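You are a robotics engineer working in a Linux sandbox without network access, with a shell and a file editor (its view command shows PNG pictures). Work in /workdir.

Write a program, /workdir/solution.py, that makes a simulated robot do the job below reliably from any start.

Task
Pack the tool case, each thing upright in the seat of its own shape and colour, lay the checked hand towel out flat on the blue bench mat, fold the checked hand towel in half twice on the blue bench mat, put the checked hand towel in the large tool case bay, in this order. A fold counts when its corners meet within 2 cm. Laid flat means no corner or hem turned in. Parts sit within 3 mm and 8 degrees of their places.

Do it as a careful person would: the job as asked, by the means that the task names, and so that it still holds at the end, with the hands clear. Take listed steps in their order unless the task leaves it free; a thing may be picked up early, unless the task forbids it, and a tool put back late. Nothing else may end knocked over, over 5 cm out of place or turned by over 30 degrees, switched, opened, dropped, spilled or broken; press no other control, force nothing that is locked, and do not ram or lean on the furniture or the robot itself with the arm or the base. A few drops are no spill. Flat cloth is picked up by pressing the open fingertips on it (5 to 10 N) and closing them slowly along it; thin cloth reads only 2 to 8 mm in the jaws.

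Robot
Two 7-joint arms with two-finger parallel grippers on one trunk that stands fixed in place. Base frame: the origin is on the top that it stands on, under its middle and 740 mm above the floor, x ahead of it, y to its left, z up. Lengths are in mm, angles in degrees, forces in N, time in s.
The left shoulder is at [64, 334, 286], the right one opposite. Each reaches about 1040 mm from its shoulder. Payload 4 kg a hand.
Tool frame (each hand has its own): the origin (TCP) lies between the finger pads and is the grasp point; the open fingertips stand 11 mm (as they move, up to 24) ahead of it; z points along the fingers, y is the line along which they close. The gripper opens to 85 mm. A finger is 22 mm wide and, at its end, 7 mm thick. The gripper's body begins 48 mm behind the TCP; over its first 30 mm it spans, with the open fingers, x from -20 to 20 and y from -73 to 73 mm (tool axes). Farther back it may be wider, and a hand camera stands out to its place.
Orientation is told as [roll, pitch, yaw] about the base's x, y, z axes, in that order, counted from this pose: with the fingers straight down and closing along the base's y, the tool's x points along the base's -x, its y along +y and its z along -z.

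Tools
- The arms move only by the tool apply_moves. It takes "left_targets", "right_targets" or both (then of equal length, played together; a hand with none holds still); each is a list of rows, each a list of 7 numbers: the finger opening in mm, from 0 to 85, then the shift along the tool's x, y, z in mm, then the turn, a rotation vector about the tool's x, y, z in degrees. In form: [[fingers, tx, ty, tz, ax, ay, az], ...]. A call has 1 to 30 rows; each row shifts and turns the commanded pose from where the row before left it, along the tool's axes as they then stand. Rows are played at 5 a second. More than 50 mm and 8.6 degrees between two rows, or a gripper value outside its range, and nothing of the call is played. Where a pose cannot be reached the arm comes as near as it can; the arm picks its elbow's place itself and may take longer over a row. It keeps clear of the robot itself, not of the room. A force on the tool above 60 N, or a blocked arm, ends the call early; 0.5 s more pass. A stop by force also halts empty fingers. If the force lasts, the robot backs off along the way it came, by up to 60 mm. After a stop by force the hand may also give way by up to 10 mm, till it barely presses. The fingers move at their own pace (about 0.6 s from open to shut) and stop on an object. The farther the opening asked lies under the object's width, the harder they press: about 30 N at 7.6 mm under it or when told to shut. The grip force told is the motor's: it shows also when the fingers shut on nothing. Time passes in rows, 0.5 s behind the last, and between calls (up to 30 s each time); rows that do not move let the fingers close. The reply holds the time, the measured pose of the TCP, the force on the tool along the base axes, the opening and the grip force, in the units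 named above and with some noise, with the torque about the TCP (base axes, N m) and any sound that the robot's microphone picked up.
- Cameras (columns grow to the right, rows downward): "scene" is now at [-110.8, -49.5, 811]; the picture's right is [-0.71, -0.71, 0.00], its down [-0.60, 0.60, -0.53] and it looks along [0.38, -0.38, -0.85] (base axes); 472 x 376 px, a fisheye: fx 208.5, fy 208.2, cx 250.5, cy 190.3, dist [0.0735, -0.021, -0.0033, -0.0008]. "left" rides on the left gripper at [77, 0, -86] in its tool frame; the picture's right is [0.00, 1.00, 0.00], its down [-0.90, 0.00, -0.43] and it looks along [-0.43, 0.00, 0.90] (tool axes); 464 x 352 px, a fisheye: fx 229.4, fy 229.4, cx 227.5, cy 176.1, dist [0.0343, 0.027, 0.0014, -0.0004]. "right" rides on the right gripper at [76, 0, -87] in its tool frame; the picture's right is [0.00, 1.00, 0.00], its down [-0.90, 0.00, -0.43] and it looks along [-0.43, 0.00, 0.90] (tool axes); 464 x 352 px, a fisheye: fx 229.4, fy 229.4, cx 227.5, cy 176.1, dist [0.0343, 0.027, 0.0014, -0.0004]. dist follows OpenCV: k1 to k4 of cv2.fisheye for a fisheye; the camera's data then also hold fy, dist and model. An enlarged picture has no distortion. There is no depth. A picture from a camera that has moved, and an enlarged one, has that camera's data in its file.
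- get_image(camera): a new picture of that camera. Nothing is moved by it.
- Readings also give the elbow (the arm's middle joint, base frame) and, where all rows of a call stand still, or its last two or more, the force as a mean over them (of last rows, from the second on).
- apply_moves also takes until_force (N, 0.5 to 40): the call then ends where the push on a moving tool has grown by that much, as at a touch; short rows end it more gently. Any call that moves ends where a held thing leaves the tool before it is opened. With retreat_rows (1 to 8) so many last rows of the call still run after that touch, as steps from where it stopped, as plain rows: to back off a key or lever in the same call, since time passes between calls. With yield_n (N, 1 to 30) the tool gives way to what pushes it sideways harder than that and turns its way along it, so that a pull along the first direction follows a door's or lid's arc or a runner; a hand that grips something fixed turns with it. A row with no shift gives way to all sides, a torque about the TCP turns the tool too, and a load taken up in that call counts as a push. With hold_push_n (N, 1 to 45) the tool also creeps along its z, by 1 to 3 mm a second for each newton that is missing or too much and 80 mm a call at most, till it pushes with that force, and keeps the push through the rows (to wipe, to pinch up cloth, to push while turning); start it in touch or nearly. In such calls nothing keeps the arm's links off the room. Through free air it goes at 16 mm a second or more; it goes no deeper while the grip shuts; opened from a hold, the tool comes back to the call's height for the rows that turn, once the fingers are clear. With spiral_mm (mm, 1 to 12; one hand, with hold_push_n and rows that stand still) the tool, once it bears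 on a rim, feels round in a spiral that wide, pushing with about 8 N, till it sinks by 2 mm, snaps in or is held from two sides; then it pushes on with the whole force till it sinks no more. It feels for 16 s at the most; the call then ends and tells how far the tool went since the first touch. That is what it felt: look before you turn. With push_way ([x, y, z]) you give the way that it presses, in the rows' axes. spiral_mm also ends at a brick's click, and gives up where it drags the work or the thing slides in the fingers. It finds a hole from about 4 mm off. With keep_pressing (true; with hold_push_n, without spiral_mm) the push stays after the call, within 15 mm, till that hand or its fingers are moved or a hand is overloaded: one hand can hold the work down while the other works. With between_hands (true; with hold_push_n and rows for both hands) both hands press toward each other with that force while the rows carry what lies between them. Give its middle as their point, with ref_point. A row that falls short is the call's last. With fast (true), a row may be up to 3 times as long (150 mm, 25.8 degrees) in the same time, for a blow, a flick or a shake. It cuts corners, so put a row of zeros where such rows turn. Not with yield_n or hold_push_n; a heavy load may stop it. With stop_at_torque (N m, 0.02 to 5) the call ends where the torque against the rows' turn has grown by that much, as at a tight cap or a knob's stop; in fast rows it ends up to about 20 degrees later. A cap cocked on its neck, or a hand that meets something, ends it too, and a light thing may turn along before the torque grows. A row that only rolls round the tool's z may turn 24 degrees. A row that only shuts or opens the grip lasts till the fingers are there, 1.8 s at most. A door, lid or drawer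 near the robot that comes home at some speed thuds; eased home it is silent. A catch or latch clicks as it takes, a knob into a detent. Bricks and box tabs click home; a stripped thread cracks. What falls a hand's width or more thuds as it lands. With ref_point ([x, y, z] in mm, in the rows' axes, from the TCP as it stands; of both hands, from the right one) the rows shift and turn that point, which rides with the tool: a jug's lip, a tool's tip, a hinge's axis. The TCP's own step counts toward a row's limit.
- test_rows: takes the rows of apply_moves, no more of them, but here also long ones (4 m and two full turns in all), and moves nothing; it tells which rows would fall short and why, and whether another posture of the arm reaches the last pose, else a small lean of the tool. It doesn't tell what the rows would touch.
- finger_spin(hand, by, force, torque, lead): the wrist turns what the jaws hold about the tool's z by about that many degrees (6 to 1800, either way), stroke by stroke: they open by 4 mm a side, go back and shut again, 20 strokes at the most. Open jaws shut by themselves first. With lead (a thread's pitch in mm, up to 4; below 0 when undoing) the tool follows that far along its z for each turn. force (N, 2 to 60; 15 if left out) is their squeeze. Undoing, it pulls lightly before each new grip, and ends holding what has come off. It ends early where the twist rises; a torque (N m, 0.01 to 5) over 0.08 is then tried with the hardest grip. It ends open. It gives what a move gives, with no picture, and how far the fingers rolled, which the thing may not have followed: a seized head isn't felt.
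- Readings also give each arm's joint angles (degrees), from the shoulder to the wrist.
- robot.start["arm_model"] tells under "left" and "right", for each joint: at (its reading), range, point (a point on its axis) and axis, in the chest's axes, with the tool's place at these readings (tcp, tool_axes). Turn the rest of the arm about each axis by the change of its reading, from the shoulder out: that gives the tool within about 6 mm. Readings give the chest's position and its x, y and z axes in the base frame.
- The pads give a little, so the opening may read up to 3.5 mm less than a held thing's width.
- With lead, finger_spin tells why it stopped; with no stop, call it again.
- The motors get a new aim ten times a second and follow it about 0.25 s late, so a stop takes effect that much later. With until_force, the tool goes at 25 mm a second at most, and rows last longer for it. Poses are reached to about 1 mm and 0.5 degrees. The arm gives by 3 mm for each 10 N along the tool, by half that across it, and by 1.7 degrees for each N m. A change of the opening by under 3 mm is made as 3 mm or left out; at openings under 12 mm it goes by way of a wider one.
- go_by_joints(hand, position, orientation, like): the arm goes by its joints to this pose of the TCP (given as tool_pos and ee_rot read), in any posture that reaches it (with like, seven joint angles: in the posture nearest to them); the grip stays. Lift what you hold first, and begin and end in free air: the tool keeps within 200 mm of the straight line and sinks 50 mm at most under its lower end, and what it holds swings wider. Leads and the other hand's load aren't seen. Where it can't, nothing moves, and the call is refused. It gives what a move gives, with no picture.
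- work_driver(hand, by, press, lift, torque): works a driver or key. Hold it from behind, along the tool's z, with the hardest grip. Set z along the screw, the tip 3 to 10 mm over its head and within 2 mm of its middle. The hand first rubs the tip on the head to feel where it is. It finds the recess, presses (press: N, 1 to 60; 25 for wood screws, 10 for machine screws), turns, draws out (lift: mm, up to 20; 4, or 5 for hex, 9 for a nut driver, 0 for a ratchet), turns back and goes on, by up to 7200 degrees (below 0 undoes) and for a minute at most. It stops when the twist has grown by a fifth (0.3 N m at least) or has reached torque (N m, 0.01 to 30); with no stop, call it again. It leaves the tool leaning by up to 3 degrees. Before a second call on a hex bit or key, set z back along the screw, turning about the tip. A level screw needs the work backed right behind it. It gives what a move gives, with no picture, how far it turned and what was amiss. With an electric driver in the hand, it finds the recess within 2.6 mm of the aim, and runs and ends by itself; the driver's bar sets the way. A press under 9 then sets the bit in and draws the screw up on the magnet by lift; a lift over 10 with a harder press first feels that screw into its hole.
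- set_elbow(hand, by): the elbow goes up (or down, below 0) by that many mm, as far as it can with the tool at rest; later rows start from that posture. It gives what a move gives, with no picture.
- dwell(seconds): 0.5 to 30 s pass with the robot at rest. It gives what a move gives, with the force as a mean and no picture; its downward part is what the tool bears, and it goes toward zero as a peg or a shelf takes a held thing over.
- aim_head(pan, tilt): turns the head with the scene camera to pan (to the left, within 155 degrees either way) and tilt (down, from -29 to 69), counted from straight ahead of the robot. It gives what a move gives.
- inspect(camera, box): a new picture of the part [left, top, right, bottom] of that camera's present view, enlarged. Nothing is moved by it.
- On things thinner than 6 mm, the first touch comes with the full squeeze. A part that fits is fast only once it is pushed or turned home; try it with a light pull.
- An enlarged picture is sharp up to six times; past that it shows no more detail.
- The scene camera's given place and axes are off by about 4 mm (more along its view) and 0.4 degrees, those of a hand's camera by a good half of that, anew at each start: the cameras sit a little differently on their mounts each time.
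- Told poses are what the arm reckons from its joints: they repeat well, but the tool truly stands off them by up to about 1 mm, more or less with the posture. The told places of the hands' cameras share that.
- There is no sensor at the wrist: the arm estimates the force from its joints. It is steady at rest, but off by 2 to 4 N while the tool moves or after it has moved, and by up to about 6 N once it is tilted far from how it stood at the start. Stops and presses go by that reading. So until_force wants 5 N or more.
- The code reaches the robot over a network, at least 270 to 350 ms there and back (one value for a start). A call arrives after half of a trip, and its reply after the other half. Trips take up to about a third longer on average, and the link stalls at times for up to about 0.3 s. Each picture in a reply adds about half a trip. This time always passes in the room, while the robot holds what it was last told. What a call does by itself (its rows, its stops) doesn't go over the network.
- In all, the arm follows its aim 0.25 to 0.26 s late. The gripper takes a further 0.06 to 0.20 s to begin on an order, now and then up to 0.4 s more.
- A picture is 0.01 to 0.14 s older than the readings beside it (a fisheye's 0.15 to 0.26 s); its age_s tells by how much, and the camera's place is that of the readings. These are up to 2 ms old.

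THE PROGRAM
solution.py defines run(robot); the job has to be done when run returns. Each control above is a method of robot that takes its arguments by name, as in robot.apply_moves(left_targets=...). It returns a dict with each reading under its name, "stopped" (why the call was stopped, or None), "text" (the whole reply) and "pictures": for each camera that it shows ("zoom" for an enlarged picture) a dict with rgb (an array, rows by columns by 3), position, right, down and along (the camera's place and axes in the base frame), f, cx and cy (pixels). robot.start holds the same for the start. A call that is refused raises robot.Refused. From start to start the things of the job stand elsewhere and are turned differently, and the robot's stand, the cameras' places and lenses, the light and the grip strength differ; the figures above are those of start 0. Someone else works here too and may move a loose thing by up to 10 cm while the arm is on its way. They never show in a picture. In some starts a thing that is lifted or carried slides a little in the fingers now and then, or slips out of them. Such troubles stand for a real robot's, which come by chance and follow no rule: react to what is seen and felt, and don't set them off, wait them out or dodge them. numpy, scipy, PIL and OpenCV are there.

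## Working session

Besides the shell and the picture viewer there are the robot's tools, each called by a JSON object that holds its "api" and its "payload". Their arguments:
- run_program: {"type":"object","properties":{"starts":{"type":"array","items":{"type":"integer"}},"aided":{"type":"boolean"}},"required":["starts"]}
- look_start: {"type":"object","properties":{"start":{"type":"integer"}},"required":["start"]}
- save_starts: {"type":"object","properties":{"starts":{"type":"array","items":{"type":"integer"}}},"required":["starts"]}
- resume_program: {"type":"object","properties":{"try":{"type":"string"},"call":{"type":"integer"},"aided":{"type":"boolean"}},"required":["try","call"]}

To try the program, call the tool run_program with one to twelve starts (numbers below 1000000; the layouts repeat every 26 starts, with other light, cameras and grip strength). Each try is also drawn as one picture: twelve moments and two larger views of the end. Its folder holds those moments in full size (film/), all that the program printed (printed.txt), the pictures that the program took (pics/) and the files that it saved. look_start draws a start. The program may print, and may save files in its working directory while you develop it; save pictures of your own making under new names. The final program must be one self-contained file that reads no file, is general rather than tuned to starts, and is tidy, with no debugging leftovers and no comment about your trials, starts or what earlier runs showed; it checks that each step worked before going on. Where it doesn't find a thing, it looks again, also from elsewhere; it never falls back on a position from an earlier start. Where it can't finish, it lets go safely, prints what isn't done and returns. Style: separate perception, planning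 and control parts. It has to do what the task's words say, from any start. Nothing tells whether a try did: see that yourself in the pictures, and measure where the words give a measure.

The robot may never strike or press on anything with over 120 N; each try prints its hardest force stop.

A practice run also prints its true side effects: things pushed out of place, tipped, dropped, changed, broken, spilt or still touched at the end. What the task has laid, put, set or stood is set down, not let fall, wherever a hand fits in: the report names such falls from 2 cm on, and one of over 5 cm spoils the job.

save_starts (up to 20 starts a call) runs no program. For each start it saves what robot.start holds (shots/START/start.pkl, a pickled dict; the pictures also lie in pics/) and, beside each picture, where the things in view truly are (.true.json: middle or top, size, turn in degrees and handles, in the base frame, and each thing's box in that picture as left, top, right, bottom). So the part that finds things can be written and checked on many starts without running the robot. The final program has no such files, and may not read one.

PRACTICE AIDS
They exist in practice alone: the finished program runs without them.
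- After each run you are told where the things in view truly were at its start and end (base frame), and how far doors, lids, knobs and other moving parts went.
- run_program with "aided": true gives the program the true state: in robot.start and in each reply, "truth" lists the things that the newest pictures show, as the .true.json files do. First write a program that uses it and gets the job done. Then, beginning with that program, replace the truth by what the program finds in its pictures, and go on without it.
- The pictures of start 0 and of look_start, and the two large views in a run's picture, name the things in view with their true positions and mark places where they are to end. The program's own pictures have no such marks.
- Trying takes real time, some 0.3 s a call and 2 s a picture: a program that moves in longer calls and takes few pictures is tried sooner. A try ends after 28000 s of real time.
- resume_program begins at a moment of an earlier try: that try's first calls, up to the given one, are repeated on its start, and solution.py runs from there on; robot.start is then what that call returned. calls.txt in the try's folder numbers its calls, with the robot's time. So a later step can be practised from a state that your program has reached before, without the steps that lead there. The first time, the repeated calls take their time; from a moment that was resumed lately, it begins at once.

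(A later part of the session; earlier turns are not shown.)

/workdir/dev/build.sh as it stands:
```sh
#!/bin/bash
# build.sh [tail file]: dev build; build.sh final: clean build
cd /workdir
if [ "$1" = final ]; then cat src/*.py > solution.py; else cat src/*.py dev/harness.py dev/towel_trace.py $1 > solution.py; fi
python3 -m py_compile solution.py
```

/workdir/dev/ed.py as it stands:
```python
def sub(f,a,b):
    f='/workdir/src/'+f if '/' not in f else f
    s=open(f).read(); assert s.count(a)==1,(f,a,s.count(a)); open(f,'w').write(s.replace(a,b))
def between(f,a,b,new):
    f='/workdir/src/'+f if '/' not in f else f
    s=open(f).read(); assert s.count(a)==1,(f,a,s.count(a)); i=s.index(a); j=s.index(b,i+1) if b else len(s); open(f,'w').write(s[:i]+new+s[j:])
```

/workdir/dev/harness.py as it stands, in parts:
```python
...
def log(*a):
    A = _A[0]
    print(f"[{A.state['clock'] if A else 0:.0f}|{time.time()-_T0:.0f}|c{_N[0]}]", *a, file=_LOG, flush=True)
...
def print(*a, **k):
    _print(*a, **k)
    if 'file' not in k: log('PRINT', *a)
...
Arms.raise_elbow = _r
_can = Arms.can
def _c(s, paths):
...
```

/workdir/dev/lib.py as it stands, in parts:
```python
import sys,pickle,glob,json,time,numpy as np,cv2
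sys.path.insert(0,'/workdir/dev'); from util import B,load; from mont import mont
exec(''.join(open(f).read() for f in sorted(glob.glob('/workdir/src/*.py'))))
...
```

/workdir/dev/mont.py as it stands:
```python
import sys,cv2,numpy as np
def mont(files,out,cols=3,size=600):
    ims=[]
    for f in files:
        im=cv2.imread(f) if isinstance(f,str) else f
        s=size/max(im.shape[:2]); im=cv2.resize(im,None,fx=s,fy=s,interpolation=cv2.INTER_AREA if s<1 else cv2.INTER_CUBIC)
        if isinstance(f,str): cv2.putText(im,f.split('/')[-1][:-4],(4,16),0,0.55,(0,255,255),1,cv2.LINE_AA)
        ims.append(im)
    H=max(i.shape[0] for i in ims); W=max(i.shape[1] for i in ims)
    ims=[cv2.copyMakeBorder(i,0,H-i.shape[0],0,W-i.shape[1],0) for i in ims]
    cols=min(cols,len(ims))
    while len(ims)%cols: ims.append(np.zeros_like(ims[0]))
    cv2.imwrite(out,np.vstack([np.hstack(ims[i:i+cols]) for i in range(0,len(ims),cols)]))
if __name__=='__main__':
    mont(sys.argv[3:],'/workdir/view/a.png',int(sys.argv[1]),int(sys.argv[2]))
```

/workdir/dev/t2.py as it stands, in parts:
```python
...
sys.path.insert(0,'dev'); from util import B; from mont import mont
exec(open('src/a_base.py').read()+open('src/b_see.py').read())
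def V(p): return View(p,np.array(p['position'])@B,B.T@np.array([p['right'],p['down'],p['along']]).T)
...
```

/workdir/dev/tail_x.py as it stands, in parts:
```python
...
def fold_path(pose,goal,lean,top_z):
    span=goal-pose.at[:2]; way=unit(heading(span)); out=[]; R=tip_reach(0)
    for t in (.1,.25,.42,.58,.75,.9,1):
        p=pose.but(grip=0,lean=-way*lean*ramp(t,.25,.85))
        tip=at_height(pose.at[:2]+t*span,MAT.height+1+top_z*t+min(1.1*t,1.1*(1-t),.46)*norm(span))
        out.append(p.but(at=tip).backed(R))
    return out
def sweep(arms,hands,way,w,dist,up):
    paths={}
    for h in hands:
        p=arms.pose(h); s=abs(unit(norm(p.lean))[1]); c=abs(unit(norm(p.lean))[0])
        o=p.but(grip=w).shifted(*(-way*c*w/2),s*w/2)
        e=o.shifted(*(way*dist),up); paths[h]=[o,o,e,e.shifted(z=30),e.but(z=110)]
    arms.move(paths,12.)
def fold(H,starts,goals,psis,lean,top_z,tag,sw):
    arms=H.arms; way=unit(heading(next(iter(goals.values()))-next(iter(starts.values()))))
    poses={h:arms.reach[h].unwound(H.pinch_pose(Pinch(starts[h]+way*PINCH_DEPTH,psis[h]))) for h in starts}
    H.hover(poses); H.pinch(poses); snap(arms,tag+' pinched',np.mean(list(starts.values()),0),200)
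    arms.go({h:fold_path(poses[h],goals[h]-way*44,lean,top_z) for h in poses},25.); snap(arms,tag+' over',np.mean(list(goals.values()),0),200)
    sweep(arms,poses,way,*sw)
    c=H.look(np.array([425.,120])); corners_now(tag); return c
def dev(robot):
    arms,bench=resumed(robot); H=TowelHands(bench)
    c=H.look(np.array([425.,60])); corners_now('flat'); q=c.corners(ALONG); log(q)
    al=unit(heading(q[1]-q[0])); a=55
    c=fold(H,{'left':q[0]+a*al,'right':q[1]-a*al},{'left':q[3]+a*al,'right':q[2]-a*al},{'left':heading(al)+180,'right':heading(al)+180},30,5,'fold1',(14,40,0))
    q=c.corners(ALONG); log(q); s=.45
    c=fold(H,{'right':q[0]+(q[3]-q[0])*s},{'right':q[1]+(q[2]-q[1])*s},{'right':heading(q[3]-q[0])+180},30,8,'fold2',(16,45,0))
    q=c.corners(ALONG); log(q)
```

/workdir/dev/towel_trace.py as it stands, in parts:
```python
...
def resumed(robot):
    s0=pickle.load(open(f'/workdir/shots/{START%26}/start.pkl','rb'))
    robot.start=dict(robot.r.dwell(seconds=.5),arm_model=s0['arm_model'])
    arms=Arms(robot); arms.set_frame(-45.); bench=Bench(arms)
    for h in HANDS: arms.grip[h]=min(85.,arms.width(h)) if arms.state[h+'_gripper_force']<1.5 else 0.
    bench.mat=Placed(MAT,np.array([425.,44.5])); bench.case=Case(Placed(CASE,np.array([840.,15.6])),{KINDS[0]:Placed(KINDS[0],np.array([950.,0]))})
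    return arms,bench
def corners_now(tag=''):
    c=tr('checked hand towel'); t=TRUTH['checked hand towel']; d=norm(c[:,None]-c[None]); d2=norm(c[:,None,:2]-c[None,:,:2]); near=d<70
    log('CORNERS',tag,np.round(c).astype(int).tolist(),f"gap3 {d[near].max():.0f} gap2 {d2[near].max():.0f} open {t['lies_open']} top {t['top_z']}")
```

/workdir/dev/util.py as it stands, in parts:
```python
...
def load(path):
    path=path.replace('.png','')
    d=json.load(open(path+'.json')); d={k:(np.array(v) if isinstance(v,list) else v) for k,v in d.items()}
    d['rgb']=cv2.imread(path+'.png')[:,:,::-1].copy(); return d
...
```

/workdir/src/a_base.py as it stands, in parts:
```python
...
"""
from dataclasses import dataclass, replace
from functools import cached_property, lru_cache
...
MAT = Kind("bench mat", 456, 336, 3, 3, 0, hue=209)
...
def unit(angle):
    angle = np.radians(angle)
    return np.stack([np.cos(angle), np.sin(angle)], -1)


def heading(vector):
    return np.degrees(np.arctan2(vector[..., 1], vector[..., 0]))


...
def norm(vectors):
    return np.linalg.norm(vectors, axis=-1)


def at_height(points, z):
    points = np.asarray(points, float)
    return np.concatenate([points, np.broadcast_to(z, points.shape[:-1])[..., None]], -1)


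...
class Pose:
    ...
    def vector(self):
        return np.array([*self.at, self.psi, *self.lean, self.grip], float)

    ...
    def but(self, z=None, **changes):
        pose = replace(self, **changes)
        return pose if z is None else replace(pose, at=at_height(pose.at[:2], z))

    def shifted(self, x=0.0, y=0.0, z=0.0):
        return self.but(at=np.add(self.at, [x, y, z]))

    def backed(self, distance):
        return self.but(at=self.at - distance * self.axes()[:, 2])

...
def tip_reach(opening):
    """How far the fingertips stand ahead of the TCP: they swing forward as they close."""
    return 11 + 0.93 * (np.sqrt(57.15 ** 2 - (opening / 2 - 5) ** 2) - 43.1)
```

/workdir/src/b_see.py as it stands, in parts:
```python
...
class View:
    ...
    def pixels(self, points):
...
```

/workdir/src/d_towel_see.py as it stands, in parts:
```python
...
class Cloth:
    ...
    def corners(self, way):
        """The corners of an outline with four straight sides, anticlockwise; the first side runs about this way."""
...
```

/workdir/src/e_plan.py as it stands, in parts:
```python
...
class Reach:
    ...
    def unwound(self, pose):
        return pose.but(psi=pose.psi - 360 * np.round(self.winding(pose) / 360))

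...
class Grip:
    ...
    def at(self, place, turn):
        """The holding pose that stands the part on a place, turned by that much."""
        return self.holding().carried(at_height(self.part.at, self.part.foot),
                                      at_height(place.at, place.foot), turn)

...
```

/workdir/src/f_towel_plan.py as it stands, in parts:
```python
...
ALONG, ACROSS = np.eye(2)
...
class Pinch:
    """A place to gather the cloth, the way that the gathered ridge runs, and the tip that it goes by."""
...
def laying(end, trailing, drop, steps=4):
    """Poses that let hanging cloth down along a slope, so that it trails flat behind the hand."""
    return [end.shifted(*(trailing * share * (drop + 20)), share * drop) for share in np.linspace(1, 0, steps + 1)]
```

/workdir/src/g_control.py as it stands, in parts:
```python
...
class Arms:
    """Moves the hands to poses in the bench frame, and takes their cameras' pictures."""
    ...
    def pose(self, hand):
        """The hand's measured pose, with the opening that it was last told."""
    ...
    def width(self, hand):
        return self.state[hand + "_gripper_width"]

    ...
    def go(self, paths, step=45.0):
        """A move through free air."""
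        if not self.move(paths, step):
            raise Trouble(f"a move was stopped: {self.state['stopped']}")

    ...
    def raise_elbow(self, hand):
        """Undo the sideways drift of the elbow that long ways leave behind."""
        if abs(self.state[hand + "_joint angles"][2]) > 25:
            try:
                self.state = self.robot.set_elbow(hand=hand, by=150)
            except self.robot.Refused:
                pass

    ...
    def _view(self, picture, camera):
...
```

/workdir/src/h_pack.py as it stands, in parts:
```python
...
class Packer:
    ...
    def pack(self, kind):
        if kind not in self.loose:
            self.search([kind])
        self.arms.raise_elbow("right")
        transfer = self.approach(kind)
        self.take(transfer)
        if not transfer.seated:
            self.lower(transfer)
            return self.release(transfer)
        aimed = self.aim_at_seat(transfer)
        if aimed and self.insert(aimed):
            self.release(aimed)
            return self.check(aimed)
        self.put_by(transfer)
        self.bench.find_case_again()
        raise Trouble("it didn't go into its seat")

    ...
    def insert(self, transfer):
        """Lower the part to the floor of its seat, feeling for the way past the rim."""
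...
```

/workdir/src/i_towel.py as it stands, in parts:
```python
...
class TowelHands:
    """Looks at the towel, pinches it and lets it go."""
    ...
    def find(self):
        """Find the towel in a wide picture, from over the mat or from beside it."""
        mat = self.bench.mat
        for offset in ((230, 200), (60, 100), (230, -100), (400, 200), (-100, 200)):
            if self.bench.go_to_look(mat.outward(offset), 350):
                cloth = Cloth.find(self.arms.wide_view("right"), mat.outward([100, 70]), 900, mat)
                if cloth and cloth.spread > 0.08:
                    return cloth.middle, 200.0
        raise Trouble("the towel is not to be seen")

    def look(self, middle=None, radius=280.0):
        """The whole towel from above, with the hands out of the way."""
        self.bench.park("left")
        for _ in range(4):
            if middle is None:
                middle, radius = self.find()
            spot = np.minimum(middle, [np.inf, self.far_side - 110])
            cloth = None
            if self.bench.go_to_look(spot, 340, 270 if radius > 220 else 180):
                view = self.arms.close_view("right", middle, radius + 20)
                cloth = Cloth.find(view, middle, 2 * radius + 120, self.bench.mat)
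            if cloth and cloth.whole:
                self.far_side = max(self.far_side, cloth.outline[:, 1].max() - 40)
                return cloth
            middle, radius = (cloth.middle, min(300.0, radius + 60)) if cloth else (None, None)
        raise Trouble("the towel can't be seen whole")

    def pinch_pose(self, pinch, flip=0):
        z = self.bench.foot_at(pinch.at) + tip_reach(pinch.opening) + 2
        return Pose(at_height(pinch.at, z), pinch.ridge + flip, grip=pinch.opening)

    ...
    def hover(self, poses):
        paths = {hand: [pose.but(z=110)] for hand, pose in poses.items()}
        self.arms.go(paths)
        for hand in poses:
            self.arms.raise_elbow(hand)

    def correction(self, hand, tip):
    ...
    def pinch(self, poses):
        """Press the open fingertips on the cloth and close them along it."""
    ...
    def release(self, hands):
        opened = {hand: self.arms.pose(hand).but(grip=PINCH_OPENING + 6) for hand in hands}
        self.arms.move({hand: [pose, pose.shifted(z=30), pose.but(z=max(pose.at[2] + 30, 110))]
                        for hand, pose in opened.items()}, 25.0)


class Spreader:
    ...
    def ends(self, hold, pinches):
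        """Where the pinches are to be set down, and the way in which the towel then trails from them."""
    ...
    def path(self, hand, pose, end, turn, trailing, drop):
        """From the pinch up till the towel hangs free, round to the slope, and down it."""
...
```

View /workdir/view/a.png

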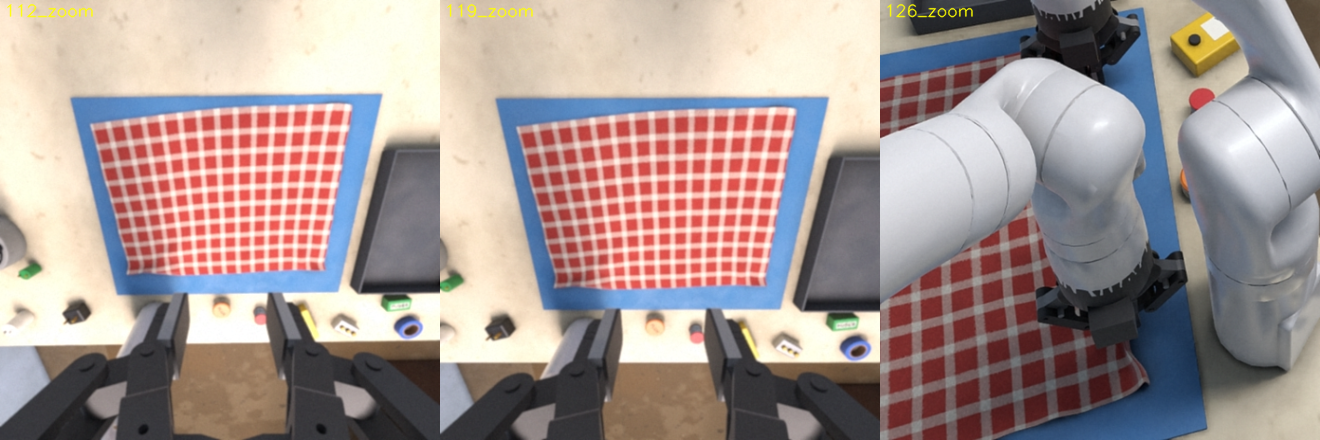

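```bash
cd /workdir && grep -E ' l \[' runs/023_start2/log.txt | sed -E 's/ +/ /g; s/ r \[.*//; s/e\[[^]]*\]//' | cut -c1-190; cat runs/021_start*/log.txt | grep -oE ' l \[[^]]*\].*j\[[^]]*\] el[-0-9]+' | sed -E 's/ r \[.*//; s/ +/ /g; s/e\[.*j\[/ j[/' | awk -F'el' '$NF>300' | sort -t'l' -k3 -n | tail -5; python3 - <<'E'
import pickle,numpy as np
np.set_printoptions(precision=1,suppress=True)
s=pickle.load(open('shots/0/start.pkl','rb')); m=s['arm_model']['left']; print(np.array(m['point'])); print(np.array(m['axis']), m['at'])
E
```

```text
[160|8|c7] hover<fold l [288.3 -68. 110.1 182. -0.2 -0.1 36. ]  w36.5 gf0.0 F[ 0.1 -0.8 -0.3] j[76, 49, -10, 70, 8, 62, -43] el120
[161|9|c8] pinch<fold l [290.3 -67.9 53.6 182. -0.2 -0.1 36. ]  w36.5 gf0.1 F[-0.6 -0.1 -1.1] j[76, 53, -9, 72, 9, 56, -43] el109
[163|11|c9] pinch<fold l [289.1 -66.7 27.6 182. -0.2 -0.1 36. ]  w36.5 gf0.1 F[-0.2 -0.9 0.9] j[76, 55, -9, 73, 9, 52, -43] el105
[166|16|c10] pinch<fold l [291. -66.2 28.4 182.2 0.2 0.1 0. ]  w2.5 gf22.6 F[-0.1 1.8 7. ] j[76, 55, -8, 73, 9, 52, -44] el103
[171|29|c13] fold<<module> l [279.4 117. 62.8 181.1 1.6 -28. 0. ]  w2.5 gf23.1 F[ 2.2 -7.3 2.9] j[26, 48, -33, 102, -8, 32, 2] el385
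 l [250.1 295. 31.9 134.3 -0.2 0.4 0. ]  j[29, 43, -20, 106, 24, 36, 26] el359
 l [258.7 326.8 110.3 138.4 0.3 0.3 36. ]  j[23, 35, -23, 101, 19, 47, 31] el371
 l [255.2 324.3 24.4 137.9 -0.2 0.1 36. ]  j[26, 44, -19, 105, 23, 35, 28] el375
 l [255.5 324.4 50. 138. -0.2 0.1 36. ]  j[25, 41, -20, 104, 22, 39, 29] el375
 l [256.7 323.3 24.2 137.9 0.1 0. 0. ]  j[26, 44, -19, 105, 23, 35, 28] el375
[[  60.   330.  -128.3]
 [  63.6  334.     0. ]
 [ 138.2  275.7  188. ]
 [ 203.5  208.7  376.6]
 [ 315.3   44.3  313.6]
 [ 374.5  -37.3  281.3]
 [ 374.4  -37.4  113.9]]
[[ 0.   0.  -1. ]
 [ 0.7  0.7  0. ]
 [ 0.3 -0.3  0.9]
 [ 0.8  0.6 -0.1]
 [ 0.6 -0.8 -0.3]
 [ 0.8  0.6  0. ]
 [ 0.   0.  -1. ]] [41.88, 26.69, -11.61, 81.61, 5.47, 72.27, 126.03]
```

```bash
cd /workdir && python3 - <<'E'
import sys; sys.path.insert(0,'/workdir/dev')
from ed import *
sub('g_control.py','''        """Undo the sideways drift of the elbow that long ways leave behind."""
        if abs(self.state[hand + "_joint angles"][2]) > 25:''','''        """Undo the sideways drift of the elbow that long ways leave behind; the left one is near the wall."""
        if not (-5 if hand == "left" else -25) < self.state[hand + "_joint angles"][2] < 25:''')
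sub('/workdir/dev/tail_x.py','''    arms.go({h:fold_path(poses[h],goals[h]-way*44,lean,top_z) for h in poses},25.); snap''','''    P={h:fold_path(poses[h],goals[h]-way*44,lean,top_z) for h in poses}
    arms.go({h:p[:4] for h,p in P.items()},25.); arms.raise_elbow('left'); arms.go({h:p[4:] for h,p in P.items()},25.); snap''')
sub('/workdir/dev/tail_x.py','c=H.look(np.array([425.,120]))','c=H.look(np.array([425.,120]),200)')
sub('/workdir/dev/tail_x.py','c=H.look(np.array([425.,60]))','c=H.look(np.array([425.,60]),210)')
sub('/workdir/dev/tail_x.py',"30,5,'fold1'","25,5,'fold1'")
sub('i_towel.py','270 if radius > 220 else 180','270 if radius > 180 else 180')
sub('i_towel.py','for offset in ((230, 200), (60, 100), (230, -100), (400, 200), (-100, 200)):','for offset in ((230, 200), (60, 100), (230, -100), (400, 200), (-100, 200)):')
sub('i_towel.py','return cloth.middle, 200.0','return cloth.middle, 170.0')
E
dev/build.sh dev/tail_x.py; cat > dev/last.sh <<'E'
#!/bin/bash
cd /workdir; d=$(ls -d runs/* | tail -1); grep -E "${3:-CORNERS|Error|Trouble|look spread}" $d/log.txt | cut -c1-170; python3 dev/mont.py ${2:-4} ${S:-420} $(ls $d/pics/*zoom.png | tail -$1)
E
chmod +x dev/last.sh
```

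```text
(no output)
```

{"api": "resume_program", "payload": {"try": "021_start2", "call": 88, "aided": true}}

```text
start 2: the program ran to its end; ended at 203 s after 35 calls; force stops 0; side effects: none; picture: runs/024_start2/film.png
truly, at the start (base frame, mm): solder reel middle [227.0, -470.0, 15.0], turned -146.0 degrees; signal finder middle [272.0, -550.0, 17.0], turned 72.0 degrees; flux tin middle [182.0, -400.0, 11.0], turned -103.0 degrees; aerial splitter middle [335.0, -629.0, 14.0], turned -76.0 degrees; fuse carton middle [445.0, -650.0, 12.0], turned -127.0 degrees; tape roll middle [431.0, -732.0, 10.0], turned -99.0 degrees; meter battery middle [526.0, -777.0, 9.0], turned -133.0 degrees; power adaptor middle [566.0, -833.0, 23.0], turned -47.0 degrees; checked hand towel middle [669.0, -272.0, 19.0], its own corners [[649.0, -323.0, 1.0], [561.0, -227.0, 2.0], [594.0, -211.0, 1.0], [771.0, -286.0, 1.0]], 21% lying open; blue bench mat top [332.0, -269.0, 3.0], turned -45.0 degrees; large tool case bay top [552.0, -530.0, 5.0], turned -45.0 degrees
truly, at the end (base frame, mm): solder reel middle [227.0, -470.0, 15.0], turned -146.0 degrees; signal finder middle [272.0, -550.0, 17.0], turned 72.0 degrees; flux tin middle [182.0, -400.0, 11.0], turned -103.0 degrees; aerial splitter middle [335.0, -629.0, 14.0], turned -76.0 degrees; fuse carton middle [445.0, -650.0, 12.0], turned -127.0 degrees; tape roll middle [431.0, -732.0, 10.0], turned -99.0 degrees; meter battery middle [526.0, -777.0, 9.0], turned -133.0 degrees; power adaptor middle [566.0, -833.0, 23.0], turned -47.0 degrees; checked hand towel middle [267.0, 136.0, 11.0], its own corners [[356.0, -52.0, 4.0], [394.0, 61.0, 1.0], [296.0, 211.0, 25.0], [199.0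, 210.0, 1.0]], 39% lying open; blue bench mat top [332.0, -269.0, 3.0], turned -45.0 degrees; large tool case bay top [552.0, -530.0, 5.0], turned -45.0 degrees; lamp starter middle [-7.0, -78.0, 17.0], turned -45.0 degrees
^^^^^^^^^^^
  File "solution.py", line 1735, in dev
    c=fold(H,{'right':q[0]+(q[3]-q[0])*s},{'right':q[1]+(q[2]-q[1])*s},{'right':heading(q[3]-q[0])+180},30,8,'fold2',(16,45,0))
  File "solution.py", line 1724, in fold
    H.hover(poses); H.pinch(poses); snap(arms,tag+' pinched',np.mean(list(starts.values()),0),200)
                    ~~~~~~~^^^^^^^
  File "solution.py", line 1509, in pinch
    self.still_holding(poses)
    ~~~~~~~~~~~~~~~~~~^^^^^^^
  File "solution.py", line 1513, in still_holding
    raise Trouble("the fingers hold no cloth")
<run_path>.Trouble: the fingers hold no cloth
```

```bash
cd /workdir; dev/last.sh 6 3; grep -oE 'el[0-9]+ r' runs/024*/log.txt | paste -sd' '
```

```text
[155|5|c6]   look spread 0.98 flat True rect [420.7  61.  394.2 277.3   1.8]
[155|5|c6] CORNERS flat [[612, 202, 4], [614, -67, 15], [233, -63, 5], [217, 180, 4]] gap3 0 gap2 0 open 0.97 top 20.0
[167|19|c13] CORNERS fold1 pinched [[615, 187, 4], [597, -71, 6], [238, -83, 6], [221, 167, 4]] gap3 0 gap2 0 open 0.92 top 28.0
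[175|35|c17] CORNERS fold1 over [[614, 192, 9], [600, 176, 29], [223, 140, 12], [222, 167, 4]] gap3 29 gap2 27 open 0.47 top 29.0
[194|60|c28]   look spread 0.38 flat False rect [122.  271.7 341.4 162.2 -18.5]
[194|60|c28] CORNERS fold1 [[288, 215, 4], [235, 322, 1], [60, 359, 25], [-8, 289, 1]] gap3 0 gap2 0 open 0.39 top 47.0
    raise Trouble("the fingers hold no cloth")
<run_path>.Trouble: the fingers hold no cloth
el122 r el110 r el104 r el103 r el262 r el361 r el366 r
```

View /workdir/view/a.png

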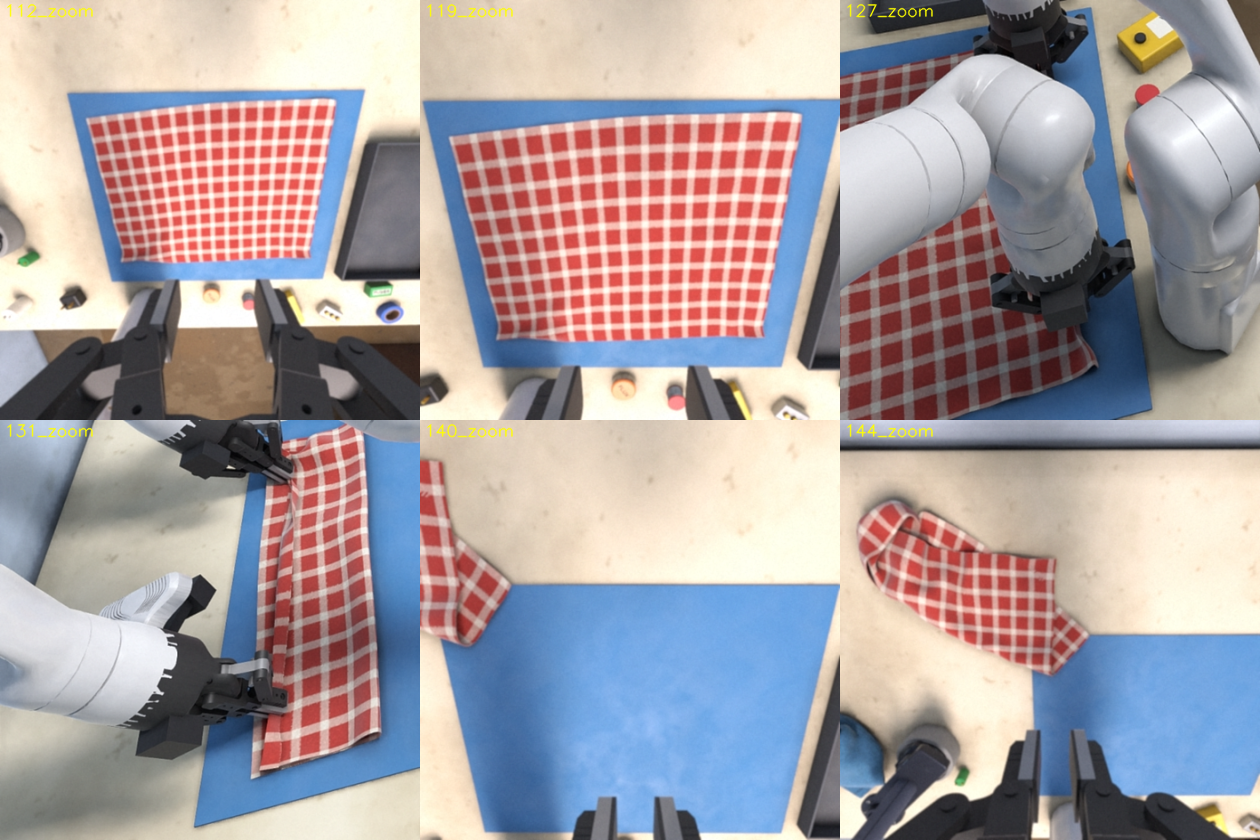

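```bash
cd /workdir && grep -E ' l \[|elbow' runs/024_start2/log.txt | sed -E 's/ +/ /g; s/ r \[.*el-?[0-9]+//; s/F\[[^]]*\]//' | cut -c1-230 | sed -n 5,12p
```

```text
[167|16|c11] pinch<fold l [291.5 -67.5 28.5 182.1 0.2 0.1 0. ] e[2.1 0.9 0.9 0.1] w2.5 gf22.3  j[76, 55, -9, 73, 9, 53, -44] el103 
[171|25|c14] fold<<module> l [281.5 59.6 122.5 181.9 1. -13.7 0. ] e[-0.7 -0.6 -4.7 -0.1] w2.5 gf22.5  j[49, 38, -20, 93, 0, 45, -21] el262 
[173|28|c15] elbow left [ 49. 38. -20. 93. -0. 45. -21.] [ 57. 36. -8. 94. -11. 45. -12.] [281.7 59.8 123.1 181.9 1. -13.7 0. ]
[175|34|c16] fold<<module> l [279.9 153.6 32.2 182.1 2.2 -25. 0. ] e[3.3 0.4 1.6 0.1] w2.5 gf22.9  j[30, 48, -21, 104, -20, 30, 16] el361 
[179|43|c18] sweep<fold l [274.7 186.7 107.5 181.8 1.2 -24.8 14. ] e[-3.1 -0.4 -2.5 -0.3] w14.5 gf0.4  j[26, 39, -20, 101, -18, 43, 14] el366 
[182|51|c19] park<look l [ 69.7 295.9 329.9 179.8 0.1 -0.2 14. ] e[ 0.6 0.2 -0.1 -0.2] w14.5 gf0.1  j[23, -6, -15, 108, -2, 78, 8] el264 
[183|52|c20] elbow left [ 23. -6. -15. 108. -2. 78. 8.] [ 23. -6. -15. 108. -2. 78. 8.] [ 69.8 295.9 329.9 179.9 0.1 -0.3 14. ]
```

```bash
cd /workdir && python3 - <<'E'
import sys; sys.path.insert(0,'/workdir/dev')
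from ed import *
sub('g_control.py','''        """Undo the sideways drift of the elbow that long ways leave behind; the left one is near the wall."""
        if not (-5 if hand == "left" else -25) < self.state[hand + "_joint angles"][2] < 25:
            try:
                self.state = self.robot.set_elbow(hand=hand, by=150)
            except self.robot.Refused:
                pass
''','''        """Undo the sideways drift of the elbow that long ways leave behind."""
        if abs(self.state[hand + "_joint angles"][2]) > 25:
            with suppress(self.robot.Refused):
                self.state = self.robot.set_elbow(hand=hand, by=150)

    def tuck_left_elbow(self):
        """Swing the left elbow toward the middle, away from the wall that it drifts to."""
        joints = list(self.state["left_joint angles"])
        if joints[2] < 3:
            joints[2] += 2.6 * (12 - joints[2])
            with suppress(self.robot.Refused):
                self.state = self.robot.go_by_joints(hand="left", position=self.state["left_tool_pos"],
                                                     orientation=self.state["left_ee_rot"], like=joints)
''')
sub('a_base.py','from dataclasses import','from contextlib import suppress\nfrom dataclasses import')
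sub('i_towel.py','''        for hand in poses:
            self.arms.raise_elbow(hand)
''','''        self.arms.raise_elbow("right")
        if "left" in poses:
            self.arms.tuck_left_elbow()
''')
sub('/workdir/dev/tail_x.py','''arms.go({h:p[:4] for h,p in P.items()},25.); arms.raise_elbow('left'); arms.go({h:p[4:] for h,p in P.items()},25.)''','arms.go(P,25.)')
sub('/workdir/dev/tail_x.py',"25,5,'fold1',(14,40,0)","8,5,'fold1',(38,50,0)")
sub('/workdir/dev/tail_x.py',"30,8,'fold2',(16,45,0)","8,9,'fold2',(38,50,0)")
sub('/workdir/dev/tail_x.py',"o=p.but(grip=w).shifted(*(-way*c*w/2),s*w/2)","o=p.but(grip=w,lean=np.zeros(2),at=p.backed(-tip_reach(0)).at+[0,0,tip_reach(w)])")
sub('/workdir/dev/harness.py',"_can = Arms.can","""_te = Arms.tuck_left_elbow
def _t(s):
    a = s.state['left_joint angles']; _te(s); b = s.state['left_joint angles']
    if a is not b: log('elbow tuck', np.round(a), np.round(b), s.pose('left').vector())
Arms.tuck_left_elbow = _t
_can = Arms.can""")
E
dev/build.sh dev/tail_x.py
```

```text
(no output)
```

{"api": "resume_program", "payload": {"try": "021_start2", "call": 88, "aided": true}}

```text
start 2: the program ran to its end; ended at 208 s after 34 calls; force stops 0; side effects: none; picture: runs/025_start2/film.png
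truly, at the start (base frame, mm): solder reel middle [227.0, -470.0, 15.0], turned -146.0 degrees; signal finder middle [272.0, -550.0, 17.0], turned 72.0 degrees; flux tin middle [182.0, -400.0, 11.0], turned -103.0 degrees; aerial splitter middle [335.0, -629.0, 14.0], turned -76.0 degrees; fuse carton middle [445.0, -650.0, 12.0], turned -127.0 degrees; tape roll middle [431.0, -732.0, 10.0], turned -99.0 degrees; meter battery middle [526.0, -777.0, 9.0], turned -133.0 degrees; power adaptor middle [566.0, -833.0, 23.0], turned -47.0 degrees; checked hand towel middle [669.0, -272.0, 19.0], its own corners [[649.0, -323.0, 1.0], [561.0, -227.0, 2.0], [594.0, -211.0, 1.0], [771.0, -286.0, 1.0]], 21% lying open; blue bench mat top [332.0, -269.0, 3.0], turned -45.0 degrees; large tool case bay top [552.0, -530.0, 5.0], turned -45.0 degrees
truly, at the end (base frame, mm): solder reel middle [227.0, -470.0, 15.0], turned -146.0 degrees; signal finder middle [272.0, -550.0, 17.0], turned 72.0 degrees; flux tin middle [182.0, -400.0, 11.0], turned -103.0 degrees; aerial splitter middle [335.0, -629.0, 14.0], turned -76.0 degrees; fuse carton middle [445.0, -650.0, 12.0], turned -127.0 degrees; tape roll middle [431.0, -732.0, 10.0], turned -99.0 degrees; meter battery middle [526.0, -777.0, 9.0], turned -133.0 degrees; power adaptor middle [566.0, -833.0, 23.0], turned -47.0 degrees; checked hand towel middle [483.0, -238.0, 8.0], its own corners [[596.0, -286.0, 4.0], [606.0, -264.0, 1.0], [582.0, -243.0, 9.0], [580.0, -245.0, 23.0]], 28% lying open; blue bench mat top [332.0, -269.0, 3.0], turned -45.0 degrees; large tool case bay top [552.0, -530.0, 5.0], turned -45.0 degrees
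```

```bash
cd /workdir; dev/last.sh 6 3 'CORNERS|Trouble|look spread|tuck'; grep -oE 'el[0-9]+ r' runs/025*/log.txt | paste -sd' '
```

```text
[155|6|c6]   look spread 0.98 flat True rect [420.7  60.9 394.3 277.3   1.8]
[155|6|c6] CORNERS flat [[612, 202, 4], [614, -67, 15], [233, -63, 5], [217, 180, 4]] gap3 0 gap2 0 open 0.97 top 20.0
[166|23|c13] CORNERS fold1 pinched [[617, 184, 4], [591, -76, 32], [239, -82, 5], [222, 167, 4]] gap3 0 gap2 0 open 0.91 top 32.0
[171|35|c15] CORNERS fold1 over [[611, 190, 4], [590, 180, 24], [221, 135, 9], [223, 170, 4]] gap3 35 gap2 35 open 0.47 top 24.0
[184|48|c21]   look spread 0.46 flat False rect [418.1 162.4 407.6 132.9  -1.5]
[184|48|c21] CORNERS fold1 [[614, 220, 4], [593, 232, 29], [230, 193, 9], [223, 237, 1]] gap3 45 gap2 44 open 0.48 top 29.0
[192|59|c26] CORNERS fold2 pinched [[614, 219, 4], [592, 231, 29], [229, 192, 14], [223, 235, 1]] gap3 45 gap2 44 open 0.47 top 30.0
[198|74|c28] CORNERS fold2 over [[624, 219, 4], [614, 243, 7], [583, 239, 18], [576, 226, 39]] gap3 60 gap2 49 open 0.28 top 39.0
[207|85|c33]   look spread 0.27 flat False rect [516.5 171.  218.8 142.6   0.3]
[207|85|c33] CORNERS fold2 [[624, 219, 4], [615, 242, 1], [583, 240, 9], [583, 237, 23]] gap3 48 gap2 45 open 0.28 top 24.0
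el120 r el110 r el104 r el103 r el279 r el268 r
```

View /workdir/view/a.png

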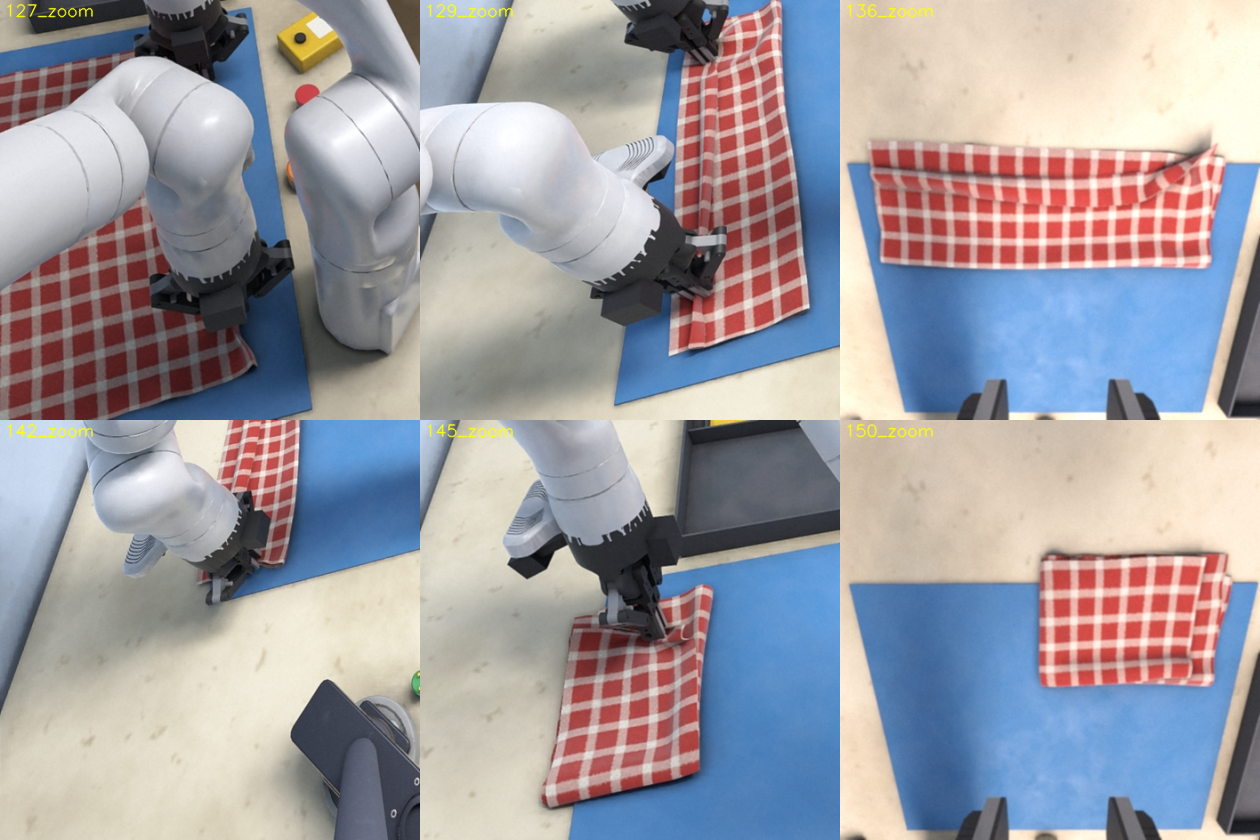

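```bash
cd /workdir && cat > dev/tail_x.py <<'E'
def snap(arms,tag,at=None,r=130,z=10):
    v=arms._view(arms.robot.get_image(camera='scene')['pictures']['scene'],'scene') if not hasattr(arms,'sv') else arms.sv
    arms.sv=v
    px=v.pixels(at_height(at+r*unit(np.arange(0,360,45.)),z)); c=px.mean(0); s=max(np.ptp(px,axis=0).max(),60)/2
    arms.robot.inspect(camera='scene',box=[int(x) for x in (*(c-s),*(c+s))]); corners_now(tag)
def mfold(H,pinches,ends,trailing,drop,tag):
    arms=H.arms
    poses={h:arms.reach[h].unwound(H.pinch_pose(p)) for h,p in pinches.items()}
    H.hover(poses); H.pinch(poses); log('PINCHED',[arms.width(h) for h in poses]); snap(arms,tag+' pinched',np.mean([p.at for p in pinches.values()],0),200)
    held={h:p.but(grip=0) for h,p in poses.items()}
    sl={h:laying(held[h].but(at=at_height(ends[h],MAT.height+tip_reach(0)+5)),trailing,drop) for h in poses}
    arms.go({h:[held[h].shifted(z=drop+10),sl[h][0].shifted(z=10)] for h in poses},20.); snap(arms,tag+' up',np.mean([s[0].at[:2] for s in sl.values()],0),180,80)
    arms.go(sl,20.)
    H.release(poses)
    c=H.look(np.array([425.,80]),200); corners_now(tag); return c
def dev(robot):
    arms,bench=resumed(robot); H=TowelHands(bench)
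    try: arms.robot.go_by_joints(hand='left',position=arms.state['left_tool_pos'],orientation=arms.state['left_ee_rot'],like=[40,0,20,108,0,78,8])
    except Exception as e: log('Trouble',e)
    c=H.look(np.array([425.,60]),210); corners_now('flat'); q=c.corners(ALONG); log(q)
    a,b=(q[0]+q[3])/2,(q[1]+q[2])/2; al=unit(heading(b-a)); i=45; d=norm(b-a)/2-i
    c=mfold(H,{'left':Pinch(a+i*al,heading(al)+180,None,40),'right':Pinch(b-i*al,heading(al)+180,None,40)},{'left':np.array([425-d,20]),'right':np.array([425+d,20])},ACROSS,125,'fold1')
    q=c.corners(ALONG); log(q); a,b=(q[0]+q[1])/2,(q[2]+q[3])/2
    c=mfold(H,{'right':Pinch(a+(b-a)*.45,heading(b-a)+180,None,46)},{'right':np.array([540,70])},-ALONG,185,'fold2')
E
dev/build.sh dev/tail_x.py
```

```text
(no output)
```

{"api": "resume_program", "payload": {"try": "021_start2", "call": 88, "aided": true}}

```text
start 2: the program ran to its end; ended at 225 s after 39 calls; force stops 0; side effects: none; picture: runs/026_start2/film.png
truly, at the start (base frame, mm): solder reel middle [227.0, -470.0, 15.0], turned -146.0 degrees; signal finder middle [272.0, -550.0, 17.0], turned 72.0 degrees; flux tin middle [182.0, -400.0, 11.0], turned -103.0 degrees; aerial splitter middle [335.0, -629.0, 14.0], turned -76.0 degrees; fuse carton middle [445.0, -650.0, 12.0], turned -127.0 degrees; tape roll middle [431.0, -732.0, 10.0], turned -99.0 degrees; meter battery middle [526.0, -777.0, 9.0], turned -133.0 degrees; power adaptor middle [566.0, -833.0, 23.0], turned -47.0 degrees; checked hand towel middle [669.0, -272.0, 19.0], its own corners [[649.0, -323.0, 1.0], [561.0, -227.0, 2.0], [594.0, -211.0, 1.0], [771.0, -286.0, 1.0]], 21% lying open; blue bench mat top [332.0, -269.0, 3.0], turned -45.0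 degrees; large tool case bay top [552.0, -530.0, 5.0], turned -45.0 degrees
truly, at the end (base frame, mm): solder reel middle [227.0, -470.0, 15.0], turned -146.0 degrees; signal finder middle [272.0, -550.0, 17.0], turned 72.0 degrees; flux tin middle [182.0, -400.0, 11.0], turned -103.0 degrees; aerial splitter middle [335.0, -629.0, 14.0], turned -76.0 degrees; fuse carton middle [445.0, -650.0, 12.0], turned -127.0 degrees; tape roll middle [431.0, -732.0, 10.0], turned -99.0 degrees; meter battery middle [526.0, -777.0, 9.0], turned -133.0 degrees; power adaptor middle [566.0, -833.0, 23.0], turned -47.0 degrees; checked hand towel middle [357.0, -268.0, 19.0], its own corners [[365.0, -186.0, 4.0], [360.0, -286.0, 4.0], [279.0, -192.0, 10.0], [351.0, -168.0, 4.0]], 25% lying open; blue bench mat top [332.0, -269.0, 3.0], turned -45.0 degrees; large tool case bay top [552.0, -530.0, 5.0], turned -45.0 degrees
```

```bash
cd /workdir; dev/last.sh 6 3 'CORNERS|Trouble|look spread|tuck|PINCHED'
```

```text
[157|6|c7]   look spread 0.98 flat True rect [420.5  61.1 394.3 277.3   1.8]
[157|6|c7] CORNERS flat [[612, 202, 4], [614, -67, 15], [233, -63, 5], [217, 180, 4]] gap3 0 gap2 0 open 0.97 top 20.0
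[163|9|c9] elbow tuck [ 69.  39.  -3.  89.   2.  52. -30.] [ 86.  41.  25.  89. -19.  55. -13.] [271.9  53.1 109.4 182.9  -0.2   0.4  40. ]
[174|28|c12] PINCHED [4.0, 2.0]
[174|31|c14] CORNERS fold1 pinched [[611, 185, 4], [617, -48, 16], [228, -68, 4], [220, 162, 4]] gap3 0 gap2 0 open 0.88 top 21.0
[178|42|c16] CORNERS fold1 up [[614, 162, 19], [616, 146, 21], [227, 180, 29], [272, 189, 19]] gap3 47 gap2 46 open 0.16 top 155.0
[195|66|c24]   look spread 0.51 flat False rect [422.4  72.1 398.7 141.3  -0.2]
[195|66|c24] CORNERS fold1 [[616, 141, 7], [617, 139, 4], [224, 135, 10], [267, 141, 5]] gap3 43 gap2 43 open 0.5 top 37.0
[208|88|c28] PINCHED [2.8]
[208|90|c29] CORNERS fold2 pinched [[600, 139, 9], [610, 134, 4], [228, 133, 9], [266, 140, 4]] gap3 39 gap2 39 open 0.47 top 31.0
[212|104|c31] CORNERS fold2 up [[361, 135, 18], [448, 53, 4], [330, 78, 14], [332, 124, 16]] gap3 66 gap2 66 open 0.12 top 213.0
[224|124|c38]   look spread 0.27 flat False rect [448.3  75.2 229.5 162.5  16.4]
[224|124|c38] CORNERS fold2 [[390, 127, 4], [457, 52, 4], [333, 62, 10], [367, 129, 4]] gap3 23 gap2 23 open 0.25 top 49.0
```

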